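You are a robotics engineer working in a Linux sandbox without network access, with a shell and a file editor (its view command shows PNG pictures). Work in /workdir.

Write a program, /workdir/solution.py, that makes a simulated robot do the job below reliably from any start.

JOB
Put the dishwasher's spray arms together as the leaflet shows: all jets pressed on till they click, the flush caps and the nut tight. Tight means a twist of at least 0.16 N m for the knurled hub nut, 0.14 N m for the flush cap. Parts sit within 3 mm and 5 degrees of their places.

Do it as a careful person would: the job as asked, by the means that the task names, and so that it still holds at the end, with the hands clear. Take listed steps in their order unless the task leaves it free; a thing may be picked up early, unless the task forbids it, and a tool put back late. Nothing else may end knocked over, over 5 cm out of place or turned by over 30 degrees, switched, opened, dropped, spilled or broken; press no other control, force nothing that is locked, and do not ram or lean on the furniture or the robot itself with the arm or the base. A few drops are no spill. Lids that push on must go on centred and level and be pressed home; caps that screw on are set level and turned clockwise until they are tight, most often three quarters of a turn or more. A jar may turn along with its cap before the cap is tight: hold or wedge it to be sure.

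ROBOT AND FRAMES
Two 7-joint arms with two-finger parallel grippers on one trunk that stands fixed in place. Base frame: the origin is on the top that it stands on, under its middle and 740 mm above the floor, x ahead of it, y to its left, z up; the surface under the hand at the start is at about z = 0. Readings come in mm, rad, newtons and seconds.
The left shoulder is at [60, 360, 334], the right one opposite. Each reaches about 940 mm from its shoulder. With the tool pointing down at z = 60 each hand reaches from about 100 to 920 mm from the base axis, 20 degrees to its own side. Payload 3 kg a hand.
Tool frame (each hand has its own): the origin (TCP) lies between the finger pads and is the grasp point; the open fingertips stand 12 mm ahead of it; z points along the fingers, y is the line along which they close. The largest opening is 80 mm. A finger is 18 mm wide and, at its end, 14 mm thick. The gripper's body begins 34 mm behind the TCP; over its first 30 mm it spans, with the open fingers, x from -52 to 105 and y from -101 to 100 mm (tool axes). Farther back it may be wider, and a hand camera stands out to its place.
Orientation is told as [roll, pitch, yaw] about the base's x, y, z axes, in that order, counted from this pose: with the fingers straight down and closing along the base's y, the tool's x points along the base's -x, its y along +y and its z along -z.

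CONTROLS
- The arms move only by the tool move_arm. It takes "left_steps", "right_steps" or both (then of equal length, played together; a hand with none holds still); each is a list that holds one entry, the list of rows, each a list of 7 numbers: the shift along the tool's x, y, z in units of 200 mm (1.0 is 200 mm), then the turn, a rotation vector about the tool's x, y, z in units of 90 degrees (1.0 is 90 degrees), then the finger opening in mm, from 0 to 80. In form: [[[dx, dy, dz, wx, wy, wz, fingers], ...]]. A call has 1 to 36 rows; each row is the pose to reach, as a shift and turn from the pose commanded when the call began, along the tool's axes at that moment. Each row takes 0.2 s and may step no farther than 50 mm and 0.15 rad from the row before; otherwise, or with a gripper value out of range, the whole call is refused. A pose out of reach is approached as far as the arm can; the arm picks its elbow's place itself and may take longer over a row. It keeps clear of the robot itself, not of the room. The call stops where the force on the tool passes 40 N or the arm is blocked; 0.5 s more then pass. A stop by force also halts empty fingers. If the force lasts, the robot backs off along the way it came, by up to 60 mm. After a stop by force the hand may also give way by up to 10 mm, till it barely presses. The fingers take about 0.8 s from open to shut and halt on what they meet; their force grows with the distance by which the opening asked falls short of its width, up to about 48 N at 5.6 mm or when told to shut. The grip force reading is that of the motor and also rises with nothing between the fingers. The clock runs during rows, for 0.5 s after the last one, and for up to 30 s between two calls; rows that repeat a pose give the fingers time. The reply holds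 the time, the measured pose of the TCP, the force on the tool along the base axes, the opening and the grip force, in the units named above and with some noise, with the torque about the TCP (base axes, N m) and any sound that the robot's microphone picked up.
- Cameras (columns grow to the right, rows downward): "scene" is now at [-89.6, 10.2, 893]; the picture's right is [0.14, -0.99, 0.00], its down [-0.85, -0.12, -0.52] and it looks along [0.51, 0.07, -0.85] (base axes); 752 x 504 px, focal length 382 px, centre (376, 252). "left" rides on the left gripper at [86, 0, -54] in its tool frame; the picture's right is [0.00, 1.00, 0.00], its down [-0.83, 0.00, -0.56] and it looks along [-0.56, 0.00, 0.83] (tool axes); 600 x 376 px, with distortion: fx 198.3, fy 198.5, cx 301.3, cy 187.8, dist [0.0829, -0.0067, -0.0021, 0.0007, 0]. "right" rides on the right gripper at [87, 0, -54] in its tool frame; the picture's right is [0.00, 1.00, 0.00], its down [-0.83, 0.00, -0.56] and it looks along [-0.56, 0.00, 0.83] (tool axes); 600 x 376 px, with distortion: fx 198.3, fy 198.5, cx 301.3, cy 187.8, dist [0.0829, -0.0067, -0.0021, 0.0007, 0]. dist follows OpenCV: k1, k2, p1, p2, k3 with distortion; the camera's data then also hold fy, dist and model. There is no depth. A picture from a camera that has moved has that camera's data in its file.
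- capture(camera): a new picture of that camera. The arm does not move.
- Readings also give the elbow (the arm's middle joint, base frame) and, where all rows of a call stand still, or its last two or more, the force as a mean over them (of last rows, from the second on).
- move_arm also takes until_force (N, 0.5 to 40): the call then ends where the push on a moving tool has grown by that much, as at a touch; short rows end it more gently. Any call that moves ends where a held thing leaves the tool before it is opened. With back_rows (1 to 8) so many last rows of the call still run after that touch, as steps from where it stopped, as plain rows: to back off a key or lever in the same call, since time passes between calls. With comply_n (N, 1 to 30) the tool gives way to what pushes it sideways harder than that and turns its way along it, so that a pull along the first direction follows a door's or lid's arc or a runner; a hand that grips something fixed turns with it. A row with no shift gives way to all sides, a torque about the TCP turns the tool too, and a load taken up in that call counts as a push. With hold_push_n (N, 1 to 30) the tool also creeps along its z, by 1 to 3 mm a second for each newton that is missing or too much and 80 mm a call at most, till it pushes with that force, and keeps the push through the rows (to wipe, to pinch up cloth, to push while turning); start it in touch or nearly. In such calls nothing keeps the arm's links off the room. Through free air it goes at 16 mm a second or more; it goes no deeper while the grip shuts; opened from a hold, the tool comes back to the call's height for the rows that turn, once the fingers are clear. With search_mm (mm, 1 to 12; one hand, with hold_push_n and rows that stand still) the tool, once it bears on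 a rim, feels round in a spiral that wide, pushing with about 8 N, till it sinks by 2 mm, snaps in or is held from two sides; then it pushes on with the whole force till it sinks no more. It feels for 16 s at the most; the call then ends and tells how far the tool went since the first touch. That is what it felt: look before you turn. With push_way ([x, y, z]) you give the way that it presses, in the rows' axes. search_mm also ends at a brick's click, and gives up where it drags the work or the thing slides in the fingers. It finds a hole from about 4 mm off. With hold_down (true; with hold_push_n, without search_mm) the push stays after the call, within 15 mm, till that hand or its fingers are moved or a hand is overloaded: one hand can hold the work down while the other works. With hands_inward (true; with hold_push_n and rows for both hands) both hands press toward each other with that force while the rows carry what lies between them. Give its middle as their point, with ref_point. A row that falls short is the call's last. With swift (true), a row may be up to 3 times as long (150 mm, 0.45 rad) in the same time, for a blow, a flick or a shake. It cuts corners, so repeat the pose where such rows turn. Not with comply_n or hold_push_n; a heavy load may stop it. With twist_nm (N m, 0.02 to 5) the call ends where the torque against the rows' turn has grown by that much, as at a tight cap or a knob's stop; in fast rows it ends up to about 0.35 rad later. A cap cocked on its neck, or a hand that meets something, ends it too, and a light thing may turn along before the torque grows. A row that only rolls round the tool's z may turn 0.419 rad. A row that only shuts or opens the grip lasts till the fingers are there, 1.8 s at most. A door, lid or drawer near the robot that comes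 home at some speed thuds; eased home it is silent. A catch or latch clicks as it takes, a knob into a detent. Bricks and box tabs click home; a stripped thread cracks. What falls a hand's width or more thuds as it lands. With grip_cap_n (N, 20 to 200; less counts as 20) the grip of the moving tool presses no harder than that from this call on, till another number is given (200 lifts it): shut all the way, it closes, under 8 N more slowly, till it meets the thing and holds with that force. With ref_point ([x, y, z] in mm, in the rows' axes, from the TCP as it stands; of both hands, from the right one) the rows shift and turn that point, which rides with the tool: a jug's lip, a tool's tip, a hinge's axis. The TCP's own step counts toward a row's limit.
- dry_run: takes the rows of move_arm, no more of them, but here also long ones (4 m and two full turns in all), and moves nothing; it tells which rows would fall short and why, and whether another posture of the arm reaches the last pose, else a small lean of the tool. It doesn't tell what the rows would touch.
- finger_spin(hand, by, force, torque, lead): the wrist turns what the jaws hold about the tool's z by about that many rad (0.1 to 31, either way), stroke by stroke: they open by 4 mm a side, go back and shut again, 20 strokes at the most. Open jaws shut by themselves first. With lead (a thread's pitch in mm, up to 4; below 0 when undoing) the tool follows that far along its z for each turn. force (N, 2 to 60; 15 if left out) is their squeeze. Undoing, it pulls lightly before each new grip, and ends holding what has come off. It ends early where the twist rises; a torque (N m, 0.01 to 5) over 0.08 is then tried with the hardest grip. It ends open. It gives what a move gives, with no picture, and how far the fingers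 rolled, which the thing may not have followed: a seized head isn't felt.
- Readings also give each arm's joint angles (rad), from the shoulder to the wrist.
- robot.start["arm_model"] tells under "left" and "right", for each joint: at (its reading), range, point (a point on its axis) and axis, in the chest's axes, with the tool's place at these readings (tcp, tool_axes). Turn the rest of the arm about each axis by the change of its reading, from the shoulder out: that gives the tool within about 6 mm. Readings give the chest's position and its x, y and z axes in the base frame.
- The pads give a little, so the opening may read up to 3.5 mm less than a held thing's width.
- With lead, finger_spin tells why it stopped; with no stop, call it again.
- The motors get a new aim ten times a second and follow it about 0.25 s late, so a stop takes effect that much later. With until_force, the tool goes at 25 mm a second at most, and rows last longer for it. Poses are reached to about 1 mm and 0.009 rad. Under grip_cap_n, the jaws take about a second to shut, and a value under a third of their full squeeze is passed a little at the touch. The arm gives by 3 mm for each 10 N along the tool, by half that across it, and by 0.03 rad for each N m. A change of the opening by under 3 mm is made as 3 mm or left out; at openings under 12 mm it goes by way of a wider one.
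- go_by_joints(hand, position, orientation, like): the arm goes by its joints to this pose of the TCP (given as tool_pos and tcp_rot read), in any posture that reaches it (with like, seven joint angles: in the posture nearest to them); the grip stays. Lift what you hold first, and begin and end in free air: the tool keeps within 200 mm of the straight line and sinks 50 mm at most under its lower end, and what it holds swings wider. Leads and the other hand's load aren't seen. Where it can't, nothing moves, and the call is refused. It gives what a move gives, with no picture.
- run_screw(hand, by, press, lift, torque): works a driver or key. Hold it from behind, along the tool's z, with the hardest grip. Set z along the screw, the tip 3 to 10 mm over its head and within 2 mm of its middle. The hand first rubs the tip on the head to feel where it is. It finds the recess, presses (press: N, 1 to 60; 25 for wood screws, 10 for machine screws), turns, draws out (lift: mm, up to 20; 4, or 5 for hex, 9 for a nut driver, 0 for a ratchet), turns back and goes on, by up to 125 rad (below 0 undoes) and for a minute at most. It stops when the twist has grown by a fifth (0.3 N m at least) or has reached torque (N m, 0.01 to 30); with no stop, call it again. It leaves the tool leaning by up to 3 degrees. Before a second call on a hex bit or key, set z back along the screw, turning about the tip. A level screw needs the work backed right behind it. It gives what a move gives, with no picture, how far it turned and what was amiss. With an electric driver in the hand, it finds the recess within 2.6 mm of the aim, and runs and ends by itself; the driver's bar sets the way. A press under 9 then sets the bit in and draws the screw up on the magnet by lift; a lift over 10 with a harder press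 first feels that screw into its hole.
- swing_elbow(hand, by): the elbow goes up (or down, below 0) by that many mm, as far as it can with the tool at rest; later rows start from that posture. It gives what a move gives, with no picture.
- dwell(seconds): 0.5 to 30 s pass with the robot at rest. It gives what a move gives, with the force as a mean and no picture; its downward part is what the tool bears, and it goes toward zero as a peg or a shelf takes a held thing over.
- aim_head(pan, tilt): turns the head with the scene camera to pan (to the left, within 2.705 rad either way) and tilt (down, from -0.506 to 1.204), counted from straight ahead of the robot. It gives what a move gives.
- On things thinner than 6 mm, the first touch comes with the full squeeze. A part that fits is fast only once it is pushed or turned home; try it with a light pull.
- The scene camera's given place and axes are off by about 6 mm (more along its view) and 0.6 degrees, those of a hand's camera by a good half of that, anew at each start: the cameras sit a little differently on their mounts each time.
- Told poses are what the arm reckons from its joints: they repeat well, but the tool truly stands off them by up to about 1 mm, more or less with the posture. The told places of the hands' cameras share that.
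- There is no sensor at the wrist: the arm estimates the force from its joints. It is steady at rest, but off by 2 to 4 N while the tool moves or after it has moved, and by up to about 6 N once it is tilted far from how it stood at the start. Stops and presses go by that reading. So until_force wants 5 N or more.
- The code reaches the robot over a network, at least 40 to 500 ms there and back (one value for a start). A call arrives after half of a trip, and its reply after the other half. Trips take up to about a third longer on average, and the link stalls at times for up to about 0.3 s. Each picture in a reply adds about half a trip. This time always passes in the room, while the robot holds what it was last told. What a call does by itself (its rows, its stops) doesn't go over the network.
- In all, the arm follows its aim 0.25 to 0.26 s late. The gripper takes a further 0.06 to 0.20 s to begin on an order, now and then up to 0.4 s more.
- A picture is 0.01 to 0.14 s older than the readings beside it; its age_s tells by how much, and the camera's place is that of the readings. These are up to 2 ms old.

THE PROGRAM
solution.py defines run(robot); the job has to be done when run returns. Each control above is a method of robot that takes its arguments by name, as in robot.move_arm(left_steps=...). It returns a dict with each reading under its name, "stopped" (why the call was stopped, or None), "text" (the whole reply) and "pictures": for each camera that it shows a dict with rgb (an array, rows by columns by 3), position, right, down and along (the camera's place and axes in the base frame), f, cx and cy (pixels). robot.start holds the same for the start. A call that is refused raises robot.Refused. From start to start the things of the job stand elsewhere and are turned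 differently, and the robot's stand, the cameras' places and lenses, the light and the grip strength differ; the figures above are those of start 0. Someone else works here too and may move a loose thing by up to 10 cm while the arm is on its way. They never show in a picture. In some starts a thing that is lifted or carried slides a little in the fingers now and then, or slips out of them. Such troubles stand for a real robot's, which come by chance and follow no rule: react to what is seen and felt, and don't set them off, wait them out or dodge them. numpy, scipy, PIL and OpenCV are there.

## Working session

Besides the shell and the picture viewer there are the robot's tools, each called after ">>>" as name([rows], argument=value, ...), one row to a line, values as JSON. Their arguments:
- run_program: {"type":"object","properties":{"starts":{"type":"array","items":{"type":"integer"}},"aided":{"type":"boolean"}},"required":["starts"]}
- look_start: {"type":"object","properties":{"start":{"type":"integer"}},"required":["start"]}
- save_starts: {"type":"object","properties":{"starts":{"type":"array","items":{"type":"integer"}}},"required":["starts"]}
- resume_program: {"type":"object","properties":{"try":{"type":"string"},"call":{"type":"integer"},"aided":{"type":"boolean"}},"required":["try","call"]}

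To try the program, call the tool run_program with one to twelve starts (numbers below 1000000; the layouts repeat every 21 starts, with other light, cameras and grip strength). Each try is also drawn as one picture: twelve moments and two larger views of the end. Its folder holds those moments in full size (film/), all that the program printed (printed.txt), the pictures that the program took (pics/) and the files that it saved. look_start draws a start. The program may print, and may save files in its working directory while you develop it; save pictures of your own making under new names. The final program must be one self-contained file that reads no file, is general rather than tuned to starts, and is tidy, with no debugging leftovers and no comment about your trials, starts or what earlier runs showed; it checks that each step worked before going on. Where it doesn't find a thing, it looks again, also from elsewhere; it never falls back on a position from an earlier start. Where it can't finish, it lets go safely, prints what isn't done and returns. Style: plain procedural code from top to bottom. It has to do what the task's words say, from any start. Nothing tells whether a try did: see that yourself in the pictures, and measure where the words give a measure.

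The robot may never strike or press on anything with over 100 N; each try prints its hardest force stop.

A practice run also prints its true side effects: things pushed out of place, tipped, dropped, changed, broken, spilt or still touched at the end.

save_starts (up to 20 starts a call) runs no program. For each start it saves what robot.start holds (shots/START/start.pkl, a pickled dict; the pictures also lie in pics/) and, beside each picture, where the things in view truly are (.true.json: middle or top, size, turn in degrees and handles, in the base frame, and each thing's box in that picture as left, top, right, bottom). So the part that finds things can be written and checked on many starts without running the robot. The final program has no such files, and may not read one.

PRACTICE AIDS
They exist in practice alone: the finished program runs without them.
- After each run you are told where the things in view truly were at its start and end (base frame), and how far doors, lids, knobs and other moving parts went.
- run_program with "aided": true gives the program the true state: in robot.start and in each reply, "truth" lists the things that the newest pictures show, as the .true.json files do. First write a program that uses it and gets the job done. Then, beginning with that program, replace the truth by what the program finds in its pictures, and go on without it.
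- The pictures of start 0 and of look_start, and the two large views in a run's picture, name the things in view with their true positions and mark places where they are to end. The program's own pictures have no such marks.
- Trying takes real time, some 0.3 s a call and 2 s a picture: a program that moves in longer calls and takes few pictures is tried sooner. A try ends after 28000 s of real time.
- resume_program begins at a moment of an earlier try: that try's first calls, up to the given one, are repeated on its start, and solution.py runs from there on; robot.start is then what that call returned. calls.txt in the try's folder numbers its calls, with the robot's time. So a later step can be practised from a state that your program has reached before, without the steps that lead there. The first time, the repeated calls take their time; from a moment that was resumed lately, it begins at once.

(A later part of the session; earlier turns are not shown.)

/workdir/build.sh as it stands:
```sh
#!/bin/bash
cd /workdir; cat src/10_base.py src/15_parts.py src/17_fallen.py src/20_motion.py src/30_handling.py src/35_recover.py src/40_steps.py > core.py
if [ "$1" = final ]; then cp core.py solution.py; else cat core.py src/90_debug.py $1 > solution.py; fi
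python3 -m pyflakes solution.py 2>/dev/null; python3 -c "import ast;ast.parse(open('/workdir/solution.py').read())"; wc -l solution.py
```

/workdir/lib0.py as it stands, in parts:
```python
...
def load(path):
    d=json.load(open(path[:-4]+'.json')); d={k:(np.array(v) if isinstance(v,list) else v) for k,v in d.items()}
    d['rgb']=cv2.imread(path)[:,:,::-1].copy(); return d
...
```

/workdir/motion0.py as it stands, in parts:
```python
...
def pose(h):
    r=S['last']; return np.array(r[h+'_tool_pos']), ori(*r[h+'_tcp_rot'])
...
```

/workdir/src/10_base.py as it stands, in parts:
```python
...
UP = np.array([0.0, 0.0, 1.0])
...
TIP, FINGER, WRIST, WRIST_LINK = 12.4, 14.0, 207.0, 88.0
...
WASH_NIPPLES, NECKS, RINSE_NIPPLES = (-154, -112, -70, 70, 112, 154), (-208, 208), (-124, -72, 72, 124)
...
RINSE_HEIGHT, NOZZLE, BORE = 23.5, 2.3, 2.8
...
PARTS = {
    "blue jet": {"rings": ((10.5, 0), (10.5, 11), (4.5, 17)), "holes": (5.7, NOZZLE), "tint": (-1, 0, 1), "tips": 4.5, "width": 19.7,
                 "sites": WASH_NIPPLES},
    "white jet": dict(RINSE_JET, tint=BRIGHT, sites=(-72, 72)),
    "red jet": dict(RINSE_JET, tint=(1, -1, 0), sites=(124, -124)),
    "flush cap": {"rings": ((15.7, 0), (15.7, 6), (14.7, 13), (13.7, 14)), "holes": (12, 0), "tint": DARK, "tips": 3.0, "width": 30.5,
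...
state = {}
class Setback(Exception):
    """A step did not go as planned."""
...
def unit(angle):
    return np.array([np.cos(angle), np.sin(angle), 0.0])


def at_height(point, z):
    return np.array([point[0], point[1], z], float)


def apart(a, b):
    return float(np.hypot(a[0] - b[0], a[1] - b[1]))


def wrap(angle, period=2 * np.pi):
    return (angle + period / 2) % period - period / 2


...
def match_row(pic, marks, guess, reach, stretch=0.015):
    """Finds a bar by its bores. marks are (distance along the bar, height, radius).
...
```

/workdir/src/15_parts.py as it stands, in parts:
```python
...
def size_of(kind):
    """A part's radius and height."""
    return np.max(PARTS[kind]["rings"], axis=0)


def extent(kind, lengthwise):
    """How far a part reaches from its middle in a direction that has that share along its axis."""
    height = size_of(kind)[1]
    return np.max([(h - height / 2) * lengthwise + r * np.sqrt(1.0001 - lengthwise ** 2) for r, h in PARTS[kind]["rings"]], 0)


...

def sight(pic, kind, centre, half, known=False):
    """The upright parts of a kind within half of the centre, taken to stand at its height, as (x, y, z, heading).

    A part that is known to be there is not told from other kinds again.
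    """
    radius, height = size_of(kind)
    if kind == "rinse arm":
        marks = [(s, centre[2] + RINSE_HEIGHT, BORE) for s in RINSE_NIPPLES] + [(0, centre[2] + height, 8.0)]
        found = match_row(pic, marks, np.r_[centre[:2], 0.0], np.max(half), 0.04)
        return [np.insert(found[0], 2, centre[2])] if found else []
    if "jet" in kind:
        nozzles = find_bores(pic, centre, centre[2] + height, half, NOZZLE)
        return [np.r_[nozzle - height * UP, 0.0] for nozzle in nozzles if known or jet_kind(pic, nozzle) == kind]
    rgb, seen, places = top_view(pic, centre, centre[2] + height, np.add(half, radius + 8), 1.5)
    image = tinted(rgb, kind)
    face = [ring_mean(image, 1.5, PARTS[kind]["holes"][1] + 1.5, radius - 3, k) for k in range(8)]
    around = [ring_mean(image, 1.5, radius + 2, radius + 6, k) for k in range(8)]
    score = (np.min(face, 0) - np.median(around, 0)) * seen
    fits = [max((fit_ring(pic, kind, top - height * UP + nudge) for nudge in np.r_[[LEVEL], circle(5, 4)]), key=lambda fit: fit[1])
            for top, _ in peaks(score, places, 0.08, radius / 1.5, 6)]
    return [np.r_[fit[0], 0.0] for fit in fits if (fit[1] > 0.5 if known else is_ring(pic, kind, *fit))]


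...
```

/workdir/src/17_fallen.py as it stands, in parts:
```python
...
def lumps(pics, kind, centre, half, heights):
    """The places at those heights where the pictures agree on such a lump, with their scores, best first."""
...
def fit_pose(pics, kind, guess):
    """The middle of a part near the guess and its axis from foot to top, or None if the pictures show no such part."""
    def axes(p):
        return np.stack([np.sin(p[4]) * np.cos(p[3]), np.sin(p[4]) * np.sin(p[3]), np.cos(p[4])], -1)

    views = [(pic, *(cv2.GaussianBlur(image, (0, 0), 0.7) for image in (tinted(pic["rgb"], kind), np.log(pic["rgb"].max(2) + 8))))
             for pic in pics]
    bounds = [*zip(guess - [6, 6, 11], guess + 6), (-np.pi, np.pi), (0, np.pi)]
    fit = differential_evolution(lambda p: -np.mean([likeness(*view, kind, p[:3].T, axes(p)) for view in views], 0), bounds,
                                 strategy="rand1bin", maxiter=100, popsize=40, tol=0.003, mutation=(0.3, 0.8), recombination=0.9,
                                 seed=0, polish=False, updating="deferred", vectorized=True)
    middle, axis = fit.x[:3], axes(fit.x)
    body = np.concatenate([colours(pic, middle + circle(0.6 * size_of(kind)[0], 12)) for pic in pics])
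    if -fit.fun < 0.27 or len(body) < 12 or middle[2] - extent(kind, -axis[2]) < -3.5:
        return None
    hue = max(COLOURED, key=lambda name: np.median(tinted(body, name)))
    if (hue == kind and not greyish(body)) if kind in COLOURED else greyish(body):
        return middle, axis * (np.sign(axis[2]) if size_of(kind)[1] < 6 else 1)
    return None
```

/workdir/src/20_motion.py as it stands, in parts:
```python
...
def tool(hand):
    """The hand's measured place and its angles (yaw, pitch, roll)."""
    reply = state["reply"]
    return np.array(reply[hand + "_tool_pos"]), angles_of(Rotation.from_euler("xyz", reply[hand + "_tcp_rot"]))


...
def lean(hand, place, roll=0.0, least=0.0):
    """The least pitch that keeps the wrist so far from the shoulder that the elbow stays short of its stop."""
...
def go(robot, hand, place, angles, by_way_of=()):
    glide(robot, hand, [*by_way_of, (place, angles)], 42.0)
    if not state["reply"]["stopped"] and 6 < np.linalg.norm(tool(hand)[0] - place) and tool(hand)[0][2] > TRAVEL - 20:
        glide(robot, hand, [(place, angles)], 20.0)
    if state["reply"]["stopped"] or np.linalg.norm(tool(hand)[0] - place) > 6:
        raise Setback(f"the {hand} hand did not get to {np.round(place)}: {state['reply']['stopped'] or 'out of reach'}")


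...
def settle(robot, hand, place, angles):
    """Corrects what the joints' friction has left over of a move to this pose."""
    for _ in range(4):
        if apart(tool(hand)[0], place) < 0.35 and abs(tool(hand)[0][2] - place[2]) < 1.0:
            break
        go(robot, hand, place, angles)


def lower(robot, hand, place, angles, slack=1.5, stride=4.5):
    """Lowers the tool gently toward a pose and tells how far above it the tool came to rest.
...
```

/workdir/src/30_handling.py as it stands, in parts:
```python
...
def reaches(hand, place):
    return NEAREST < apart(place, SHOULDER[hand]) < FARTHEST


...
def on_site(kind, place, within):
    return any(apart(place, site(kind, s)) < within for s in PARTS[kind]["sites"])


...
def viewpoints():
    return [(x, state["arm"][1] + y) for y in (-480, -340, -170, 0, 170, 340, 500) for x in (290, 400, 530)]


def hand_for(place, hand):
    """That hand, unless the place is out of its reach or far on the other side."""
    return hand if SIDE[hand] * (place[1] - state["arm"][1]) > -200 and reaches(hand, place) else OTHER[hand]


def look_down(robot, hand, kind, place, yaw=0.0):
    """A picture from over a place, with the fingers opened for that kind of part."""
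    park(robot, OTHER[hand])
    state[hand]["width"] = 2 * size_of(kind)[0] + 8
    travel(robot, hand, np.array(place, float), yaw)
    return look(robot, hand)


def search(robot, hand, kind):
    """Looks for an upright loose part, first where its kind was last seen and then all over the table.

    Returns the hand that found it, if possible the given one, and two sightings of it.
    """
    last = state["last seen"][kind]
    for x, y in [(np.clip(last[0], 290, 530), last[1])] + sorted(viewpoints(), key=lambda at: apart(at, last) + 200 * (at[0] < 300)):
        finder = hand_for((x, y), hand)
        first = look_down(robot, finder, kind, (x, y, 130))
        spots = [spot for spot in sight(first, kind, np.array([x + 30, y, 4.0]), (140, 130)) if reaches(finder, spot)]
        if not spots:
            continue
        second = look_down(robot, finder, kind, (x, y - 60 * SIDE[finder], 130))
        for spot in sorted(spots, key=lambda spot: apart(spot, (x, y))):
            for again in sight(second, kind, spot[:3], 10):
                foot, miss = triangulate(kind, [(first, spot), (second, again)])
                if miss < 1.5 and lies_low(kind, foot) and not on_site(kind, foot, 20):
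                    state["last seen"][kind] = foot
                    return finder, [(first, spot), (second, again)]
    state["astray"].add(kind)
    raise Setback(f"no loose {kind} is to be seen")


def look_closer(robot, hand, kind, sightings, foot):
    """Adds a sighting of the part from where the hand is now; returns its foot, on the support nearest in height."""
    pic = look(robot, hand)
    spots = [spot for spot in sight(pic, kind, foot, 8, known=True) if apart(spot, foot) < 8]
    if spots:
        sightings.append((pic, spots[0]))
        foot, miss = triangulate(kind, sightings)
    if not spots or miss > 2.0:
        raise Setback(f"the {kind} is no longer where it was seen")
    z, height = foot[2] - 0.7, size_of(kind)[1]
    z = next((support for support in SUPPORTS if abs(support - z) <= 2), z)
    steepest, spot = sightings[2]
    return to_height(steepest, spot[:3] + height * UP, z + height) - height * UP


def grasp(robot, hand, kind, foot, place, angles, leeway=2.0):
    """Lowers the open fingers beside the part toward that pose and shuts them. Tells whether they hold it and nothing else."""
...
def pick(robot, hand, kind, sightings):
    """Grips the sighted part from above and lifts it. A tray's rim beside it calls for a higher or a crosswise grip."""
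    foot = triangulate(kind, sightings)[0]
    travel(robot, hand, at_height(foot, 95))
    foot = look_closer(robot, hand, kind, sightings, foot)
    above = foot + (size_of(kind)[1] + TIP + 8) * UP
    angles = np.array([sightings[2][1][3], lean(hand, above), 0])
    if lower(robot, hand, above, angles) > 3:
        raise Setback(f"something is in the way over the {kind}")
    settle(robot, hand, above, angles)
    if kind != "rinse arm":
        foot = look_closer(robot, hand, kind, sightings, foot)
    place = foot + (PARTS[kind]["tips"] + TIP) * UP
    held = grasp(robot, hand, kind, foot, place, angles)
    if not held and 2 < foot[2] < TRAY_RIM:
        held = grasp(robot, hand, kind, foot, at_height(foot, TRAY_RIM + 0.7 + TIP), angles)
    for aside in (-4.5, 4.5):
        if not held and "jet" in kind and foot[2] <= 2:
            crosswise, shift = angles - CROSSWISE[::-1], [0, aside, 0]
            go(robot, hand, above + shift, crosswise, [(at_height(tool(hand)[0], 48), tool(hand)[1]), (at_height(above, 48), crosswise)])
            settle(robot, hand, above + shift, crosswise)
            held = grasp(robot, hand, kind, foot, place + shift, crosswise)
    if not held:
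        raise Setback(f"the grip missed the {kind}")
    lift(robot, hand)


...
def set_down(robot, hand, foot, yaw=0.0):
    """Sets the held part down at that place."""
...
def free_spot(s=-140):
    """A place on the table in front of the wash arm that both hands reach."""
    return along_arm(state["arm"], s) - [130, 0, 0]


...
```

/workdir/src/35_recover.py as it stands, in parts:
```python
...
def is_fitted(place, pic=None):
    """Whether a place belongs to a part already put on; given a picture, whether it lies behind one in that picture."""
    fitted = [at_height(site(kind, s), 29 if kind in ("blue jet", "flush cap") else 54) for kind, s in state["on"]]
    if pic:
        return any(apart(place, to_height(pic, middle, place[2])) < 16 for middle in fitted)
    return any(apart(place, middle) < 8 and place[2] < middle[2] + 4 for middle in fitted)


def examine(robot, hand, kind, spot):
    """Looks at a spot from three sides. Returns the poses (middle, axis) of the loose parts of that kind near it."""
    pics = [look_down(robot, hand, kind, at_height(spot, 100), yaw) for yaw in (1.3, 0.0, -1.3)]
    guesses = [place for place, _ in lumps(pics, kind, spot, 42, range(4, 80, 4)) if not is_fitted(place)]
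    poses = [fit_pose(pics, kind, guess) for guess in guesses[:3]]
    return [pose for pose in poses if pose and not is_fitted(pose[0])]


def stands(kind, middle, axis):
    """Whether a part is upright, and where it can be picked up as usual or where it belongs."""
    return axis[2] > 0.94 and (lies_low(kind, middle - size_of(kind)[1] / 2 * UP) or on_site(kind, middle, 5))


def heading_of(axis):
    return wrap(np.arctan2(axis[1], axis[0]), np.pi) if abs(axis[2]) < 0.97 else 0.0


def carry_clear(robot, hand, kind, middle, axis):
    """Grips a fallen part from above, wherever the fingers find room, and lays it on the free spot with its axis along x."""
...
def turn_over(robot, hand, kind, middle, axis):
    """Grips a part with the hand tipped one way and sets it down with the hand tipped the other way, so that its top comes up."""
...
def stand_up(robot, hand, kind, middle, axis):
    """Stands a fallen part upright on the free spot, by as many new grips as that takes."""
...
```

```bash
cd /workdir && cat src/35_recover.py src/40_steps.py
```

```text
# ---------------------------------------------------------------- parts that have fallen

def is_fitted(place, pic=None):
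    """Whether a place belongs to a part already put on; given a picture, whether it lies behind one in that picture."""
    fitted = [at_height(site(kind, s), 29 if kind in ("blue jet", "flush cap") else 54) for kind, s in state["on"]]
    if pic:
        return any(apart(place, to_height(pic, middle, place[2])) < 16 for middle in fitted)
    return any(apart(place, middle) < 8 and place[2] < middle[2] + 4 for middle in fitted)


def examine(robot, hand, kind, spot):
    """Looks at a spot from three sides. Returns the poses (middle, axis) of the loose parts of that kind near it."""
    pics = [look_down(robot, hand, kind, at_height(spot, 100), yaw) for yaw in (1.3, 0.0, -1.3)]
    guesses = [place for place, _ in lumps(pics, kind, spot, 42, range(4, 80, 4)) if not is_fitted(place)]
    poses = [fit_pose(pics, kind, guess) for guess in guesses[:3]]
    return [pose for pose in poses if pose and not is_fitted(pose[0])]


def stands(kind, middle, axis):
    """Whether a part is upright, and where it can be picked up as usual or where it belongs."""
    return axis[2] > 0.94 and (lies_low(kind, middle - size_of(kind)[1] / 2 * UP) or on_site(kind, middle, 5))


def heading_of(axis):
    return wrap(np.arctan2(axis[1], axis[0]), np.pi) if abs(axis[2]) < 0.97 else 0.0


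def carry_clear(robot, hand, kind, middle, axis):
    """Grips a fallen part from above, wherever the fingers find room, and lays it on the free spot with its axis along x."""
    foot = middle - extent(kind, -axis[2]) * UP
    for aside, turn in itertools.product((0, -5, 5), (0, np.pi / 2, np.pi / 4, -np.pi / 4)):
        yaw = wrap(heading_of(axis) + turn, np.pi)
        place = foot + aside * unit(yaw) + (PARTS[kind]["tips"] + TIP) * UP
        above, angles = at_height(place, middle[2] + extent(kind, axis[2]) + TIP + 4), np.array([yaw, lean(hand, place), 0])
        state[hand]["width"] = 2 * extent(kind, axis @ unit(yaw + np.pi / 2)) + 8
        go(robot, hand, at_height(tool(hand)[0], 100), tool(hand)[1])
        go(robot, hand, at_height(place, 100), angles)
        if lower(robot, hand, above, angles) < 3:
            settle(robot, hand, above, angles)
            if grasp(robot, hand, kind, foot, place, angles, leeway=5.0):
                set_down(robot, hand, free_spot(), wrap(yaw - heading_of(axis), np.pi))
                return
    raise Setback(f"the fingers find no room beside the fallen {kind}")


def turn_over(robot, hand, kind, middle, axis):
    """Grips a part with the hand tipped one way and sets it down with the hand tipped the other way, so that its top comes up."""
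    yaw, tilt = heading_of(axis), np.arccos(axis[2])
    first, last = (-0.55, min(0.88, tilt - 0.55)) if axis[0] < 0 or axis[2] < -0.97 else (0.88, max(-0.55, 0.88 - tilt))
    start, end = (angles_of(Rotation.from_euler("yz", [pitch, yaw])) for pitch in (first, last))
    place = middle - 7 * attitude(*start)[:, 2]
    place[2] = max(place[2], TIP + 3.6)
    above = at_height(place, 45)
    state[hand]["width"] = 2 * size_of(kind)[0] + 8
    go(robot, hand, above, start, [(at_height(place, 100), start)])
    settle(robot, hand, above, start)
    if not grasp(robot, hand, kind, at_height(middle, 0), place, start):
        raise Setback(f"the grip missed the fallen {kind}")
    grip = attitude(*start).T @ (middle - tool(hand)[0])
    place = at_height(middle, extent(kind, -np.cos(tilt - abs(last - first))) - 1) - attitude(*end) @ grip
    go(robot, hand, at_height(place, 40), end, [(above, start)])
    lower(robot, hand, at_height(place, max(place[2], TIP + 3)), end, slack=4, stride=2.0)
    let_go(robot, hand)


def stand_up(robot, hand, kind, middle, axis):
    """Stands a fallen part upright on the free spot, by as many new grips as that takes."""
    for _ in range(6):
        if apart(middle, free_spot()) > 25 or abs(heading_of(axis)) > 0.4 or hand != "left" or axis[2] > 0.94:
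            carry_clear(robot, hand, kind, middle, axis)
        else:
            turn_over(robot, hand, kind, middle, axis)
        hand, state["last seen"][kind] = "left", free_spot()
        poses = examine(robot, hand, kind, free_spot())
        if not poses:
            break
        middle, axis = min(poses, key=lambda pose: apart(pose[0], free_spot()))
        if stands(kind, middle, axis):
            return
    raise Setback(f"the {kind} does not come to stand upright")


def recover(robot, hand, kind):
    """Looks all over the table till each loose part of that kind is accounted for, and stands up one that has fallen."""
    leads = []
    for x, y in viewpoints():
        pic = look_down(robot, hand_for((x, y), hand), kind, (x, y, 130))
        leads += [(score - apart(spot, state["last seen"][kind]) / 2500, spot)
                  for spot, score in lumps([pic], kind, (x + 20, y), 150, [12]) if not is_fitted(spot, pic)]
    missing = sum((kind, s) not in state["on"] for s in PARTS[kind]["sites"])
    visited, standing = [], []
    for _, spot in sorted(leads, key=lambda lead: -lead[0]):
        finder = min((name for name in (hand, OTHER[hand]) if name == hand_for(spot, name)), key=lambda name: lean(name, spot), default=None)
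        if len(standing) < missing and len(visited) < missing + 14 and finder and all(apart(spot, other) > 25 for other in visited + standing):
            visited.append(spot)
            for middle, axis in examine(robot, finder, kind, spot):
                if not stands(kind, middle, axis):
                    stand_up(robot, finder, kind, middle, axis)
                    missing = 0
                    break
                if all(apart(middle, other) > 10 for other in standing):
                    standing.append(middle)
    state["astray"].discard(kind)


# ---------------------------------------------------------------- the steps of the leaflet

def see_jet(pic, kind, s, seat):
    """Notes and tells whether the picture shows a jet standing on the nipple at s."""
    state["on"].discard((kind, s))
    if any(abs(spot[0] - seat[0]) < 3 and abs(spot[1] - seat[1]) < 8 for spot in sight(pic, kind, seat + 0.5 * UP, 6)):
        state["on"].add((kind, s))
    return (kind, s) in state["on"]


def press_jet_home(robot, kind, s, seat, shares):
    """Presses a jet onto its nipple: in the grip if it is held, and else or thereafter with the shut fingertips."""
    top, snapped = seat + size_of(kind)[1] * UP, False
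    if state["left"]["load"]:
        slip_on(robot, "left", seat + UP, seat[2] + 7.5, 2.0)
        state["on"].add((kind, s))
        snapped = press(robot, "left", shares)
        let_go(robot, "left")
    if not snapped:
        if abs(feel_top(robot, "left", top, 0)) > 3.5:
            raise Setback("no jet is felt on the nipple")
        snapped = press(robot, "left", shares) or tool("left")[0][2] - TIP < top[2] + 0.4
        lift(robot, "left")
    if not snapped:
        raise Setback("the jet has not clicked")


def fit_blue_jet(robot, s):
    kind = "blue jet"
    pic, bores = locate_arm(robot, "left", s)
    if not see_jet(pic, kind, s, along_arm(state["arm"], s, BAR_TOP)):
        fetch(robot, "left", kind)
        pic, bores = locate_arm(robot, "left", s)
        check_load(pic, "left")
    seat = at_height(bores[s], BAR_TOP) if state["left"]["load"] and s in bores else along_arm(state["arm"], s, BAR_TOP)
    press_jet_home(robot, kind, s, seat, {"left": 1.0})
    pic, _ = locate_arm(robot, "left", s)
    if not see_jet(pic, kind, s, along_arm(state["arm"], s, BAR_TOP)):
        raise Setback("the jet is not seen on its nipple")


def put_on(robot, hand, kind, s, rest, entry):
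    """Puts a part loosely on the neck or the hub at s, where its foot is to rest at that height."""
    height = size_of(kind)[1]
    if (kind, s) not in state["on"] and apart(state["last seen"][kind], along_arm(state["arm"], s)) > 15:
        fetch(robot, hand, kind)
        pic, bores = locate_arm(robot, hand, s)
        check_load(pic, hand)
        seat = at_height(bores.get(s, along_arm(state["arm"], s)), rest + 1.0 * (height < 6))
        slip_on(robot, hand, seat, entry, 2.0, yaw=(state["arm"][2] - np.pi / 2) * (kind == "rinse arm"))
        let_go(robot, hand)
    state["on"].add((kind, s))
    locate_arm(robot, hand, s)
    excess = feel_top(robot, hand, along_arm(state["arm"], s, rest + height), 22)
    if excess < -2.5:
        state["on"].discard((kind, s))
        state["last seen"][kind] = along_arm(state["arm"], s) - [30, 0, 0]
    if abs(excess) > 1.8:
        raise Setback(f"its top is {excess:.1f} mm off the height it should have")
    lift(robot, hand)


def twist_tight(robot, hand, rest):
    """Turns on in small steps till the twist, over its reading at rest, shows the thread's end. Tells whether it did."""
    most = 0.0
    for _ in range(16):
        most = max(most, twist(robot, hand, 0.07)[hand + "_torque"][2] - rest)
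        if most > 0.48:
            break
    return most > 0.35


def tighten(robot, hand, kind, s, seat, lead, turns):
    """Screws a part down to its seat, stroke by stroke, while the other hand holds the wash arm."""
    part, height, stroke = PARTS[kind], size_of(kind)[1], 3.4
    park(robot, hand)
    hold_arm(robot, OTHER[hand])
    state[hand]["width"] = part["width"] + 11
    locate_arm(robot, hand, s)
    place, wound = along_arm(state["arm"], s, seat + 6 + TIP), np.array([2.9 if hand == "right" else 0.5, 0, 0])
    if lower(robot, hand, place, LEVEL) > 2:
        raise Setback("the fingers cannot get down beside it")
    settle(robot, hand, place, LEVEL)
    turned, resists, tight = 0.0, False, False
    while not tight:
        if turned > 2 * np.pi * (turns + 1.5):
            raise Setback("it turns without getting tight")
        twist(robot, hand, tool(hand)[1][0] - wound[0])
        settle(robot, hand, place, wound)
        rest = state["reply"][hand + "_torque"][2]
        fingers(robot, hand, 0, grip_cap_n=200)
        if abs(opening(hand) - part["width"]) > 2.5:
            raise Setback("the grip missed it")
        if resists:
            tight, resists = twist_tight(robot, hand, rest), False
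        else:
            resists = bool(twist(robot, hand, stroke, lead, twist_nm=0.4)["stopped"])
        turned += wound[0] - tool(hand)[1][0]
        fingers(robot, hand, part["width"] + 11)
    twist(robot, hand, tool(hand)[1][0])
    lift(robot, hand)
    excess = feel_top(robot, hand, at_height(place, seat + height), 22)
    if excess > 1.5:
        raise Setback(f"it is stuck {excess:.1f} mm over its seat")
    lift(robot, hand)
    let_go(robot, OTHER[hand])


def look_at_nipple(robot, kind, s):
    """Looks at the rinse arm's nipple at s from over it. Returns the picture and the rinse arm's pose."""
    locate_arm(robot, "left", 0)
    rinse = state["arm"] - CROSSWISE
    travel(robot, "left", along_arm(rinse, s, TRAVEL + 15))
    pic = look(robot, "left")
    capped = see_jet(pic, kind, s, along_arm(rinse, s, RINSE_TOP))
    nipple = along_arm(rinse, s, RINSE_TOP + (17 if capped else 7.5))
    bores = find_bores(pic, nipple, nipple[2], 8, NOZZLE if capped else BORE)
    if not bores:
        raise Setback("the nipple is not where it should be")
    rinse[2] += (bores[0] - nipple) @ unit(rinse[2] + np.pi / 2) / s
    return pic, rinse


def slanted(place, end):
    """The right hand's pose at that place when it leans out of the left one's way, at the rinse arm's near or far end."""
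    return place, np.array([0, lean("right", place, SLANT, 0.2 * np.sign(end)), SLANT])


def fit_rinse_jet(robot, kind, s):
    """The rinse arm rocks on its hub, so the right hand backs its other end while the left one presses."""
    park(robot, "right")
    pic, rinse = look_at_nipple(robot, kind, s)
    if (kind, s) not in state["on"]:
        fetch(robot, "left", kind)
        park(robot, "right")
        pic, rinse = look_at_nipple(robot, kind, s)
        check_load(pic, "left")
    far = -124 * np.sign(s)
    touch = along_arm(rinse, far + 2 * np.sign(far), RINSE_TOP + (17 if ("red jet", far) in state["on"] else 7.5))
    angles = slanted(touch + 45 * UP, far)[1]
    backing = touch - attitude(*angles) @ [0, -FINGER, TIP]
    away, state["right"]["width"] = backing + [0, -250, 50], 0
    travel(robot, "right", away)
    try:
        go(robot, "right", backing + 25 * UP, angles, [slanted(backing + [0, -170, 50], far)])
        if lower(robot, "right", backing, angles) > 3:
            raise Setback("the right hand cannot get down on the rinse arm")
        press_jet_home(robot, kind, s, along_arm(rinse, s, RINSE_TOP), {"left": 1.0, "right": abs(s) / 126})
    finally:
        way = [slanted(at_height(tool("right")[0], backing[2] + 35), far), slanted(away + [0, 80, 0], far)]
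        go(robot, "right", away, upright("right", away), way)
    look_at_nipple(robot, kind, s)
    if (kind, s) not in state["on"]:
        raise Setback("the jet is not seen on its nipple")


# ---------------------------------------------------------------- the job

def withdraw(robot, hand):
    """Parks a hand; it keeps a part that it carries."""
    if not state[hand]["load"]:
        let_go(robot, hand)
    park(robot, hand)


def unload(robot, hand):
    load = state[hand]["load"]
    if load:
        set_down(robot, hand, free_spot(-200) if "jet" in load["kind"] else load["home"])
        park(robot, hand)


def tidy_up(robot):
    """Gets both hands clear and sets down what they carry. Each is tried twice, since one arm can block the other."""
    for action, hand in itertools.product((withdraw, withdraw, unload, unload), HANDS):
        try:
            action(robot, hand)
        except (Setback, robot.Refused) as trouble:
            print(f"while clearing the hands: {trouble}")


def attempt(robot, name, step, *details):
    """Does a step, starting it afresh after each setback. Tells whether it got done."""
    for _ in range(10):
        try:
            step(robot, *details)
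            state["astray"].clear()
            return True
        except (Setback, robot.Refused) as trouble:
            print(f"{name}: {trouble}")
            tidy_up(robot)
    return False


def plan():
    """The steps in the leaflet's order, as (name, function, its arguments)."""
    steps = [(f"calibrate the {hand} camera", calibrate, hand) for hand in ("right", "left")]
    steps += [(f"press on the blue jet at {s} mm", fit_blue_jet, s) for s in WASH_NIPPLES]
    for hand, s in zip(("right", "left"), NECKS):
        steps += [(f"put on the {hand} flush cap", put_on, hand, "flush cap", s, 24.0, NECK_TOP),
                  (f"tighten the {hand} flush cap", tighten, hand, "flush cap", s, BAR_TOP, 2.0, 2.0)]
    steps += [(f"put on the {kind}", put_on, "right", kind, 0, rest, entry) for kind, rest, entry in
              (("hub seal", 28.0, SPINDLE_TOP), ("rinse arm", 32.0, SPINDLE_TOP), ("washer", 48.0, SPINDLE_TOP), ("hub nut", 60.0, STUD_TOP))]
    steps += [("tighten the hub nut", tighten, "right", "hub nut", 0, 52.0, 1.25, 6.4)]
    steps += [(f"press on the {kind} at {s} mm", fit_rinse_jet, kind, s) for kind in ("white jet", "red jet") for s in PARTS[kind]["sites"]]
    return steps


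def begin(robot):
    arm = spot_wash_arm(camera(robot.start["pictures"]["scene"]))
    state.update({"reply": robot.start, "arm": arm, "on": set(), "astray": set(),
                  "last seen": {kind: (400, arm[1] + (340 if "jet" in kind else -340)) for kind in PARTS}})
    for hand in HANDS:
        state[hand] = {"width": 80, "mount": np.zeros(6), "rise": 0.0, "load": None, "holds arm": False}


def run(robot):
    begin(robot)
    steps = plan()
    while steps and attempt(robot, *steps[0]):
        steps.pop(0)
    tidy_up(robot)
    print("Not done: " + "; ".join(step[0] for step in steps) if steps else "The spray arms are assembled.")
```

```bash
cd /workdir && cat src/90_debug.py; cat mkres.py; cat ev.sh; cat drop_exp.py
```

```text
# ---- DEBUG (not part of the final program)
import pickle as _pickle, time as _time, traceback as _tb, copy as _copy
np.set_printoptions(suppress=True, precision=2, linewidth=220)
LOG = []; DBG = {'calls': 0, 'truth': None}
NAMES={"blue jet":"blue wash jet","red jet":"red rinse jet","white jet":"white rinse jet","flush cap":"flush cap","hub seal":"hub seal","washer":"bearing washer","hub nut":"knurled hub nut","rinse arm":"rinse arm"}
def _t(): return f"[{state['reply']['t']:7.1f} #{DBG['calls']}]"
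def _short(v):
    if isinstance(v, dict): return '{..}' if 'rgb' in v or len(v) > 4 else str({k: _short(x) for k, x in v.items()})
    if isinstance(v, np.ndarray): return str(v.round(2))
    if isinstance(v, (list, tuple)): return '(' + ','.join(_short(x) for x in v) + ')'
    if isinstance(v, float): return f'{v:.2f}'
    return '' if hasattr(v, 'move_arm') else str(v)
def _trace(name, post=None):
    f = globals()[name]
    def g(*a, **k):
        r = f(*a, **k)
        print(_t(), name, ' '.join(_short(x) for x in a)[:110], '->', _short(r)[:150], post(*a) if post else '')
        return r
    globals()[name] = g
def _hand(*a):
    h = [x for x in a if isinstance(x, str) and x in HANDS][0]; r = state['reply']
    return f"p={tool(h)[0].round(1)} F={r[h+'_wrist_force']} Tz={r[h+'_torque'][2]} w={opening(h)} gf={r[h+'_gripper_force']}"
for _n in ('lower', 'fingers', 'feel_top', 'press', 'twist_tight'): _trace(_n, _hand)
for _n in ('check_load', 'solve_mount', 'grasp', 'carry_clear', 'turn_over', 'recover'): _trace(_n)
def _near(robot, hand, kind, spot):
    return 'TRUE ' + str([(t['centre'], t['tilt']) for t in DBG['truth'] or [] if t['name'] == NAMES[kind] and apart(t['centre'], spot) < 60])
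_trace('examine', _near)
_de = differential_evolution
def differential_evolution(*a, **k):
    r = _de(*a, **k); print(_t(), 'fit', r.x[:3].round(1), np.degrees(r.x[3:]).round(), 'score', round(-r.fun, 2)); return r
_lc = look_closer
def look_closer(robot, hand, kind, sightings, foot):
    r = _lc(robot, hand, kind, sightings, foot); f, m = triangulate(kind, sightings); print(_t(), 'closer', kind, r, 'tri', f, round(m, 2)); return r
_trace('locate_arm', lambda *a: f"arm={state['arm'][:2].round(1)} {np.degrees(state['arm'][2]):.1f}")
class _Spy:
    def __init__(s, robot): s._r = robot; s.start = robot.start; s.Refused = robot.Refused
    def move_arm(s, **k):
        r = s._r.move_arm(**k); DBG['calls'] += 1
        for h in HANDS:
            if state[h]['holds arm'] and np.linalg.norm(r[h + '_wrist_force']) > 12: print(f"[{r['t']:7.1f} #{DBG['calls']}] HOLD", h, r[h + '_wrist_force'], r[h + '_tool_pos'], list(k))
        extra = {a: r.get(a) for a in ('stopped', 'heard') if r.get(a)}
        if 'search_mm' in k: extra['text'] = [l for l in r['text'].split('\n') if 'first touch' in l]
        if 'out of reach' in r['text']: extra['reach'] = [l for l in r['text'].split('\n') if 'out of reach' in l][0][30:] + str([r[h + '_joint angles'] for h in HANDS])
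        if extra and not ('until_force' in k and 'as much as was asked' in str(r.get('stopped')) and not r.get('heard')):
            h = [h for h in HANDS if h + '_steps' in k][0]
            print(f"[{r['t']:7.1f} #{DBG['calls']}] EVENT", str(extra)[:420], r[h + '_tool_pos'], r[h + '_wrist_force'], r[h + '_gripper_width'])
        return r
    def swing_elbow(s, **k):
        j = state['reply'][k['hand'] + '_joint angles']; r = s._r.swing_elbow(**k); DBG['calls'] += 1
        print(f"[{r['t']:7.1f} #{DBG['calls']}] SWING", k['hand'], j, '->', r[k['hand'] + '_joint angles'], r[k['hand'] + '_tool_pos']); return r
    def go_by_joints(s, **k):
        j = state['reply'][k['hand'] + '_joint angles']
        try: r = s._r.go_by_joints(**k)
        except s.Refused as e: print(_t(), 'JOINTS refused', j, e); raise
        DBG['calls'] += 1
        print(f"[{r['t']:7.1f} #{DBG['calls']}] JOINTS", k['hand'], j, '->', r[k['hand'] + '_joint angles'], r[k['hand'] + '_tool_pos'], r.get('stopped')); return r
    def capture(s, camera):
        r = s._r.capture(camera=camera); DBG['calls'] += 1; DBG['truth'] = r.get('truth')
        if camera in HANDS:
            p, a = tool(camera); st = state[camera]
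            LOG.append(dict(hand=camera, place=p, angles=a, width=opening(camera), mount=st['mount'].copy(), dz=st['rise'], call=DBG['calls'], tag=DBG.get('step'), truth=r.get('truth'), load=st['load'], arm=state['arm'].copy(), on=set(state['on'])))
            if st['load'] and r.get('truth'):
                c = [t for t in r['truth'] if t['name'] == NAMES[st['load']['kind']]]
                c = min(c, key=lambda t: np.linalg.norm(np.array(t['centre']) - p), default=None)
                if c: print(_t(), 'HELD', c['name'], 'true-assumed', (np.r_[c['centre'][:2], c['foot_top_z'][0]] - p - st['load']['offset']).round(1), 'tilt', c['tilt'])
        return r
    def __getattr__(s, n): return getattr(s._r, n)
_attempt = attempt
def attempt(robot, name, step, *details):
    DBG['step'] = name
    print(_t(), '=====', name, f'(cpu {_time.process_time():.0f})')
    SAVED[name] = (DBG['calls'], _copy.deepcopy({k: v for k, v in state.items() if k != 'reply'}))
    _pickle.dump(LOG, open('log.pkl', 'wb')); _pickle.dump(SAVED, open('saved.pkl', 'wb'))
    return _attempt(robot, name, step, *details)
SAVED = {}
_run = run
def run(robot):
    try: _run(_Spy(robot))
    except Exception: _tb.print_exc(); print(_tb.format_exc())
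    _pickle.dump(LOG, open('log.pkl', 'wb'))
"""usage: mkres.py RUN 'step name' [extra.py]  -> builds solution.py that restores the state saved at that step"""
import sys,pickle,base64,subprocess
run,name=sys.argv[1:3]
S=pickle.load(open(f'runs/{run}/saved.pkl','rb'))
name=[k for k in S if name in k][0]
call,st=S[name]
txt=f'''
import base64 as _b
_ST=_pickle.loads(_b.b64decode({base64.b64encode(pickle.dumps(st))!r}))
_begin=begin
def begin(robot):
    state.update(_ST); state['reply']=robot.start; DBG['calls']={call}
    if 'after_restore' in globals(): after_restore(robot)
_plan=plan
def plan():
    p=_plan(); k=[s[0] for s in p].index({name!r}); return p[k:][:globals().get('NSTEPS',99)]
'''
if len(sys.argv)>3: txt+=open(sys.argv[3]).read()
open('/tmp/res.py','w').write(txt)
subprocess.run(['./build.sh','/tmp/res.py'])
print(run,name,'call',call)
#!/bin/bash
# setbacks per run
for d in "$@"; do echo "=== $d"; grep -v '^\[' $d/printed.txt | cut -c1-190 | sed -E 's/\[[-0-9. ]+\]/[..]/' | uniq -c; done
def run(robot):
    robot = _Spy(robot); begin(robot)
    rng = np.random.default_rng(int(abs(robot.start['left_tool_pos'][0]) * 10))
    for h in ('right', 'left'): attempt(robot, 'cal', calibrate, h)
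    CASES = []
    kinds = ['blue jet'] * 4 + ['white jet'] * 2 + ['red jet'] * 2 + ['flush cap'] * 2 + ['hub nut', 'washer', 'hub seal', 'rinse arm']
    for kind in kinds:
        DBG['step'] = 'fetch'
        try:
            state['last seen'][kind] = (400, state['arm'][1] + 340 * SIDE[PARTS[kind]['side']])
            hand, sightings = search(robot, PARTS[kind]['side'], kind)
            pick(robot, hand, kind, sightings)
            known = [t['centre'] for e in LOG if e['truth'] for t in e['truth'] if t['name'] == NAMES[kind]]
            target = np.array([rng.uniform(370, 540), state['arm'][1] + SIDE[hand] * rng.uniform(0, 380), TRAVEL])
            travel(robot, hand, target)
            tilt = np.array([rng.uniform(-1, 1), rng.uniform(0, 0.6), rng.uniform(-0.3, 0.3)]) * (kind != 'rinse arm')
            go(robot, hand, target, tilt)
            state[hand]['load'] = None
            state[hand]['width'] = 2 * size_of(kind)[0] + 12
            glide(robot, hand, [(target + [0, -60 * SIDE[hand] * (rng.random() < 0.5), 0], tilt)], 30)
            travel(robot, hand, at_height(target, HIGH))
            DBG['step'] = 'high'
            look(robot, hand)
            new = [t for t in DBG['truth'] if t['name'] == NAMES[kind] and all(np.linalg.norm(np.subtract(t['centre'], c)) > 3 for c in known)]
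            print('DROP', kind, target.round(), tilt.round(2), new)
            if not new or kind == 'rinse arm' or not reaches(hand, new[0]['centre']) or new[0]['centre'][2] < 0 or new[0]['centre'][0] > 600: continue
            c = np.array(new[0]['centre']) + np.r_[rng.uniform(-3, 3, 2), 0]
            DBG['step'] = ('case', kind, new[0])
            travel(robot, hand, at_height(c + [-30, 50, 0], 130)); look(robot, hand)
            for yaw in (-1.3, 0, 1.3):
                travel(robot, hand, at_height(c, 100), yaw); look(robot, hand)
        except (Setback, robot.Refused) as e:
            print('TROUBLE', kind, e); tidy_up(robot)
        _pickle.dump(LOG, open('log.pkl', 'wb'))
```

```bash
cd /workdir && ls shots | head -30; cat mont.py; cat cases.py; cat ld.py; cat /tmp/a.py; python3 - <<'E'
import json,glob
t=json.load(open(glob.glob('shots/0/pics/*scene.true.json')[0]))
print(json.dumps(t)[:3000])
E
```

```text
0
1
10
11
12
13
14
15
16
17
18
19
2
3
4
5
6
7
8
9
import sys,cv2,numpy as np
# mont.py out cols scale [crop x0,y0,x1,y1|-] files...
out,cols,sc,crop=sys.argv[1],int(sys.argv[2]),float(sys.argv[3]),sys.argv[4]
ims=[]
for f in sys.argv[5:]:
    im=cv2.imread(f)
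    if crop!='-':
        x0,y0,x1,y1=map(int,crop.split(',')); im=im[y0:y1,x0:x1]
    im=cv2.resize(im,None,fx=sc,fy=sc,interpolation=cv2.INTER_CUBIC)
    im=(255*np.clip(im/max(60,np.percentile(im,99.5)),0,1)**0.75).astype('u1')
    cv2.putText(im,'/'.join(f.split('/')[-3::2]),(3,14),0,0.45,(0,255,255),1)
    ims.append(im)
h=max(i.shape[0] for i in ims); w=max(i.shape[1] for i in ims)
ims=[cv2.copyMakeBorder(i,0,h-i.shape[0],0,w-i.shape[1],0) for i in ims]
while len(ims)%cols: ims.append(ims[0]*0)
cv2.imwrite(out,np.vstack([np.hstack(ims[k:k+cols]) for k in range(0,len(ims),cols)]))
def load_cases(pattern='runs/022_*'):
    out=[]
    for d in sorted(glob.glob(pattern)):
        L=loadrun(d); cur=None
        for e in L:
            if isinstance(e['tag'],tuple):
                if cur is None or cur['truth0'] is not e['tag'][2] and cur['truth0']!=e['tag'][2]:
                    cur=dict(run=d,kind=e['tag'][1],truth0=e['tag'][2],views=[]); out.append(cur)
                cur['views'].append(e)
    out=[c for c in out if len(c['views'])==4]
    for c in out:
        t=[t for t in (c['views'][2]['truth'] or []) if t['name']==c['truth0']['name']]
        c['truth']=min(t,key=lambda t:apart(t['centre'],c['truth0']['centre']),default=c['truth0'])
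    return out
import pickle,glob,lib0,time,sys,json
def loadrun(d,mounts=True):
    log=pickle.load(open(d+'/log.pkl','rb'))
    files=sorted(f for f in glob.glob(d+'/pics/*.png') if 'scene' not in f and '/000_' not in f)
    files.sort(key=lambda f:int(f.split('/')[-1].split('_')[0]))
    for e,f in zip(log,files): e['file']=f
    return [e for e in log if 'file' in e]
def mk(e,mount=None):
    pic=remounted(camera(lib0.load(e['file'])),e['mount'] if mount is None else mount)
    pic['at'][2]-=e.get('dz',0)
    hide_gripper(pic,e['place'],attitude(*e['angles']),e['width']); return pic
np.set_printoptions(suppress=True,precision=2,linewidth=200)
exec(open('core.py').read()); exec(open('ld.py').read()); exec(open('cases.py').read())
import multiprocessing as mp
C=load_cases(); _de=differential_evolution; last=[]
def differential_evolution(*a,**k):
    r=_de(*a,**k); last.append(round(-r.fun,2)); return r
def job(i):
    c=C[i]; t=c['truth']; ce=np.array(t['centre']); pics=[mk(e) for e in c['views'][1:]]; t0=time.process_time(); last.clear()
    G=lumps(pics,c['kind'],ce+[8,-6,0],42,range(4,80,4))[:3]
    P=[fit_pose(pics,c['kind'],g) for g,_ in G]
    return f"{i} {c['kind']} {t['tilt']} "+' | '.join(f"{s:.2f} {l} "+(f"{(p[0]-ce).round()} {np.degrees(np.arccos(p[1][2])):.0f}" if p else '-') for p,(g,s),l in zip(P,G,last))+f" {time.process_time()-t0:.0f}s"
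with mp.Pool(2) as P: print('\n'.join(P.map(job,range(len(C)))))
{"time_s": 0.0, "things": [{"name": "wash arm", "centre": [482.0, 114.0, 34.0], "size": [456.0, 84.0, 68.0], "yaw": -88.0, "tilt": 0, "foot_top_z": [0.0, 68.0], "box": [288, 223, 453, 255]}, {"name": "hub seal", "centre": [365.0, -265.0, 14.0], "size": [35.0, 35.0, 4.0], "yaw": -89.0, "tilt": 0, "foot_top_z": [12.0, 16.0], "box": [503, 290, 517, 304]}, {"name": "rinse arm", "centre": [476.0, -186.0, 15.0], "size": [40.0, 276.0, 23.0], "yaw": -89.0, "tilt": 0, "foot_top_z": [4.0, 27.0], "box": [471, 214, 487, 304]}, {"name": "bearing washer", "centre": [419.0, -264.0, 14.0], "size": [30.0, 30.0, 4.0], "yaw": -89.0, "tilt": 0, "foot_top_z": [12.0, 16.0], "box": [503, 273, 515, 284]}, {"name": "knurled hub nut", "centre": [477.0, -263.0, 11.0], "size": [34.0, 34.0, 14.0], "yaw": -89.0, "tilt": 0, "foot_top_z": [4.0, 18.0], "box": [502, 253, 515, 266]}, {"name": "blue wash jet", "centre": [338.0, 523.0, 13.0], "size": [21.0, 21.0, 17.0], "yaw": -88.0, "tilt": 0, "foot_top_z": [4.0, 21.0], "box": [206, 262, 215, 271]}, {"name": "blue wash jet", "centre": [350.0, 369.0, 9.0], "size": [21.0, 21.0, 17.0], "yaw": 54.0, "tilt": 0, "foot_top_z": [0.0, 17.0], "box": [263, 266, 272, 276]}, {"name": "blue wash jet", "centre": [396.0, 525.0, 13.0], "size": [21.0, 21.0, 17.0], "yaw": -88.0, "tilt": 0, "foot_top_z": [4.0, 21.0], "box": [213, 244, 222, 253]}, {"name": "blue wash jet", "centre": [502.0, 450.0, 13.0], "size": [21.0, 21.0, 17.0], "yaw": 107.0, "tilt": 0, "foot_top_z": [4.0, 21.0], "box": [252, 217, 260, 225]}, {"name": "blue wash jet", "centre": [453.0, 527.0, 13.0], "size": [21.0, 21.0, 17.0], "yaw": -88.0, "tilt": 0, "foot_top_z": [4.0, 21.0], "box": [220, 227, 229, 236]}, {"name": "blue wash jet", "centre":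 [519.0, 371.0, 9.0], "size": [21.0, 21.0, 17.0], "yaw": -4.0, "tilt": 0, "foot_top_z": [0.0, 17.0], "box": [280, 216, 288, 224]}, {"name": "flush cap", "centre": [537.0, -263.0, 11.0], "size": [32.0, 32.0, 14.0], "yaw": -89.0, "tilt": 0, "foot_top_z": [4.0, 18.0], "box": [501, 235, 513, 247]}, {"name": "flush cap", "centre": [595.0, -262.0, 11.0], "size": [32.0, 32.0, 14.0], "yaw": -89.0, "tilt": 0, "foot_top_z": [4.0, 18.0], "box": [500, 219, 512, 230]}, {"name": "red rinse jet", "centre": [510.0, 529.0, 13.0], "size": [18.0, 18.0, 17.0], "yaw": -88.0, "tilt": 0, "foot_top_z": [4.0, 21.0], "box": [226, 211, 234, 219]}, {"name": "white rinse jet", "centre": [584.0, 314.0, 9.0], "size": [18.0, 18.0, 17.0], "yaw": 49.0, "tilt": 0, "foot_top_z": [0.0, 17.0], "box": [305, 201, 312, 208]}, {"name": "white rinse jet", "centre": [568.0, 531.0, 13.0], "size": [18.0, 18.0, 17.0], "yaw": -88.0, "tilt": 0, "foot_top_z": [4.0, 21.0], "box": [233, 196, 240, 203]}]}
```

View /workdir/start0/pics/000_scene.png

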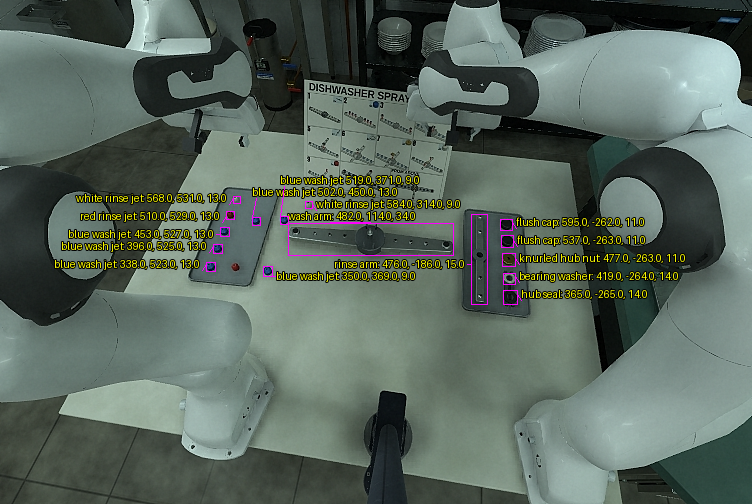

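```bash
cd /workdir && python3 - <<'E'
import re
def sub(f, a, b, n=1):
    s=open(f).read(); assert s.count(a)>=1, (f,a); s=s.replace(a,b) if n==0 else s.replace(a,b,n); open(f,'w').write(s)
sub('src/17_fallen.py','-fit.fun < 0.27','-fit.fun < 0.34')
sub('src/15_parts.py','''    """The upright parts of a kind within half of the centre, taken to stand at its height, as (x, y, z, heading).

    A part that is known to be there is not told from other kinds again.
    """
    radius, height = size_of(kind)
    if kind == "rinse arm":
        marks = [(s, centre[2] + RINSE_HEIGHT, BORE) for s in RINSE_NIPPLES] + [(0, centre[2] + height, 8.0)]
        found = match_row(pic, marks, np.r_[centre[:2], 0.0], np.max(half), 0.04)
        return [np.insert(found[0], 2, centre[2])] if found else []
''','''    """The upright parts of a kind within half of the centre, taken to stand at its height, as (x, y, z, heading).

    A part that is known to be there is not told from other kinds again.
    """
    radius, height = size_of(kind)
    if kind == "rinse arm":
        marks = [(s, centre[2] + RINSE_HEIGHT, BORE) for s in RINSE_NIPPLES] + [(0, centre[2] + height, 8.0)]
        rows = [match_row(pic, marks, np.r_[centre[:2], heading], np.max(half), 0.04) for heading in headings]
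        return [np.insert(row[0], 2, centre[2]) for row in rows if row]
''')
sub('src/15_parts.py','def sight(pic, kind, centre, half, known=False):','def sight(pic, kind, centre, half, headings=(0.0, np.pi / 2), known=False):')
sub('src/30_handling.py','sight(second, kind, spot[:3], 10)','sight(second, kind, spot[:3], 10, spot[3:])')
sub('src/30_handling.py','sight(pic, kind, foot, 8, known=True)','sight(pic, kind, foot, 8, sightings[-1][1][3:], known=True)')
sub('src/30_handling.py','angles = np.array([sightings[2][1][3], lean(hand, above), 0])','angles = np.array([wrap(sightings[2][1][3], np.pi), lean(hand, above), 0])')

f='src/35_recover.py'
sub(f,'range(4, 80, 4)','range(4, 64, 4)')
s=open(f).read()
a=s.index('def carry_clear'); b=s.index('def turn_over'); c=s.index('def stand_up')
s=s[:a]+'''def carry_clear(robot, hand, kind, middle, axis, spot):
    """Grips a fallen part from above, wherever the fingers find room, and lays it on that spot with its axis along x."""
    foot = middle - extent(kind, -axis[2]) * UP
    for aside, turn in itertools.product((0, -5, 5), (0, np.pi / 2, np.pi / 4, -np.pi / 4)):
        yaw = wrap(heading_of(axis) + turn, np.pi)
        place = foot + aside * unit(yaw) + (PARTS[kind]["tips"] + TIP) * UP
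        above, angles = at_height(place, middle[2] + extent(kind, axis[2]) + TIP + 4), np.array([yaw, lean(hand, place), 0])
        state[hand]["width"] = 2 * extent(kind, axis @ unit(yaw + np.pi / 2)) + 8
        go(robot, hand, at_height(tool(hand)[0], 100), tool(hand)[1])
        go(robot, hand, at_height(place, 100), angles)
        if lower(robot, hand, above, angles) < 3:
            settle(robot, hand, above, angles)
            if grasp(robot, hand, kind, foot, place, angles, leeway=5.0):
                set_down(robot, hand, spot, np.pi / 2 if kind == "rinse arm" else wrap(yaw - heading_of(axis), np.pi))
                return
    raise Setback(f"the fingers find no room beside the fallen {kind}")


'''+s[b:c]+'''def stand_up(robot, hand, kind, middle, axis):
    """Stands a fallen part upright on the free table, by as many new grips as that takes."""
    spot = free_spot(-70) if kind == "rinse arm" else free_spot()
    for _ in range(6):
        if apart(middle, spot) > 25 or abs(heading_of(axis)) > 0.4 or hand != "left" or axis[2] > 0.94:
            carry_clear(robot, hand, kind, middle, axis, spot)
        else:
            turn_over(robot, hand, kind, middle, axis)
        hand, state["last seen"][kind] = "left", spot
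        poses = examine(robot, hand, kind, spot)
        if not poses:
            break
        middle, axis = min(poses, key=lambda pose: apart(pose[0], spot))
        if stands(kind, middle, axis):
            return
    raise Setback(f"the {kind} does not come to stand upright")


def recover(robot, hand, kind):
    """Looks all over the table till each loose part of that kind is accounted for, and stands up one that has fallen."""
    leads = []
    for x, y in viewpoints():
        pic = look_down(robot, hand_for((x, y), hand), kind, (x, y, 130))
        leads += [(score - apart(spot, state["last seen"][kind]) / 2500, spot)
                  for spot, score in lumps([pic], kind, (x + 20, y), 150, [12]) if not is_fitted(spot, pic)]
    missing = sum((kind, s) not in state["on"] for s in PARTS[kind]["sites"])
    visited, standing = [], []
    for _, spot in sorted(leads, key=lambda lead: -lead[0]):
        finder = hand_for(spot, hand)
        if not reaches(finder, spot) or any(apart(spot, other) < 25 for other in visited + standing):
            continue
        visited.append(spot)
        for middle, axis in examine(robot, finder, kind, spot):
            if not stands(kind, middle, axis) or kind == "rinse arm" and not on_site(kind, middle, 5):
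                stand_up(robot, finder, kind, middle, axis)
                return
            if all(apart(middle, other) > 10 for other in standing):
                standing.append(middle)
        if len(standing) >= missing or len(visited) >= missing + 14:
            return
'''
open(f,'w').write(s)
sub('src/30_handling.py','''        recover(robot, hand, kind)
''','''        recover(robot, hand, kind)
        state["astray"].discard(kind)
''')
E
./build.sh
```

```text
1336 solution.py
```

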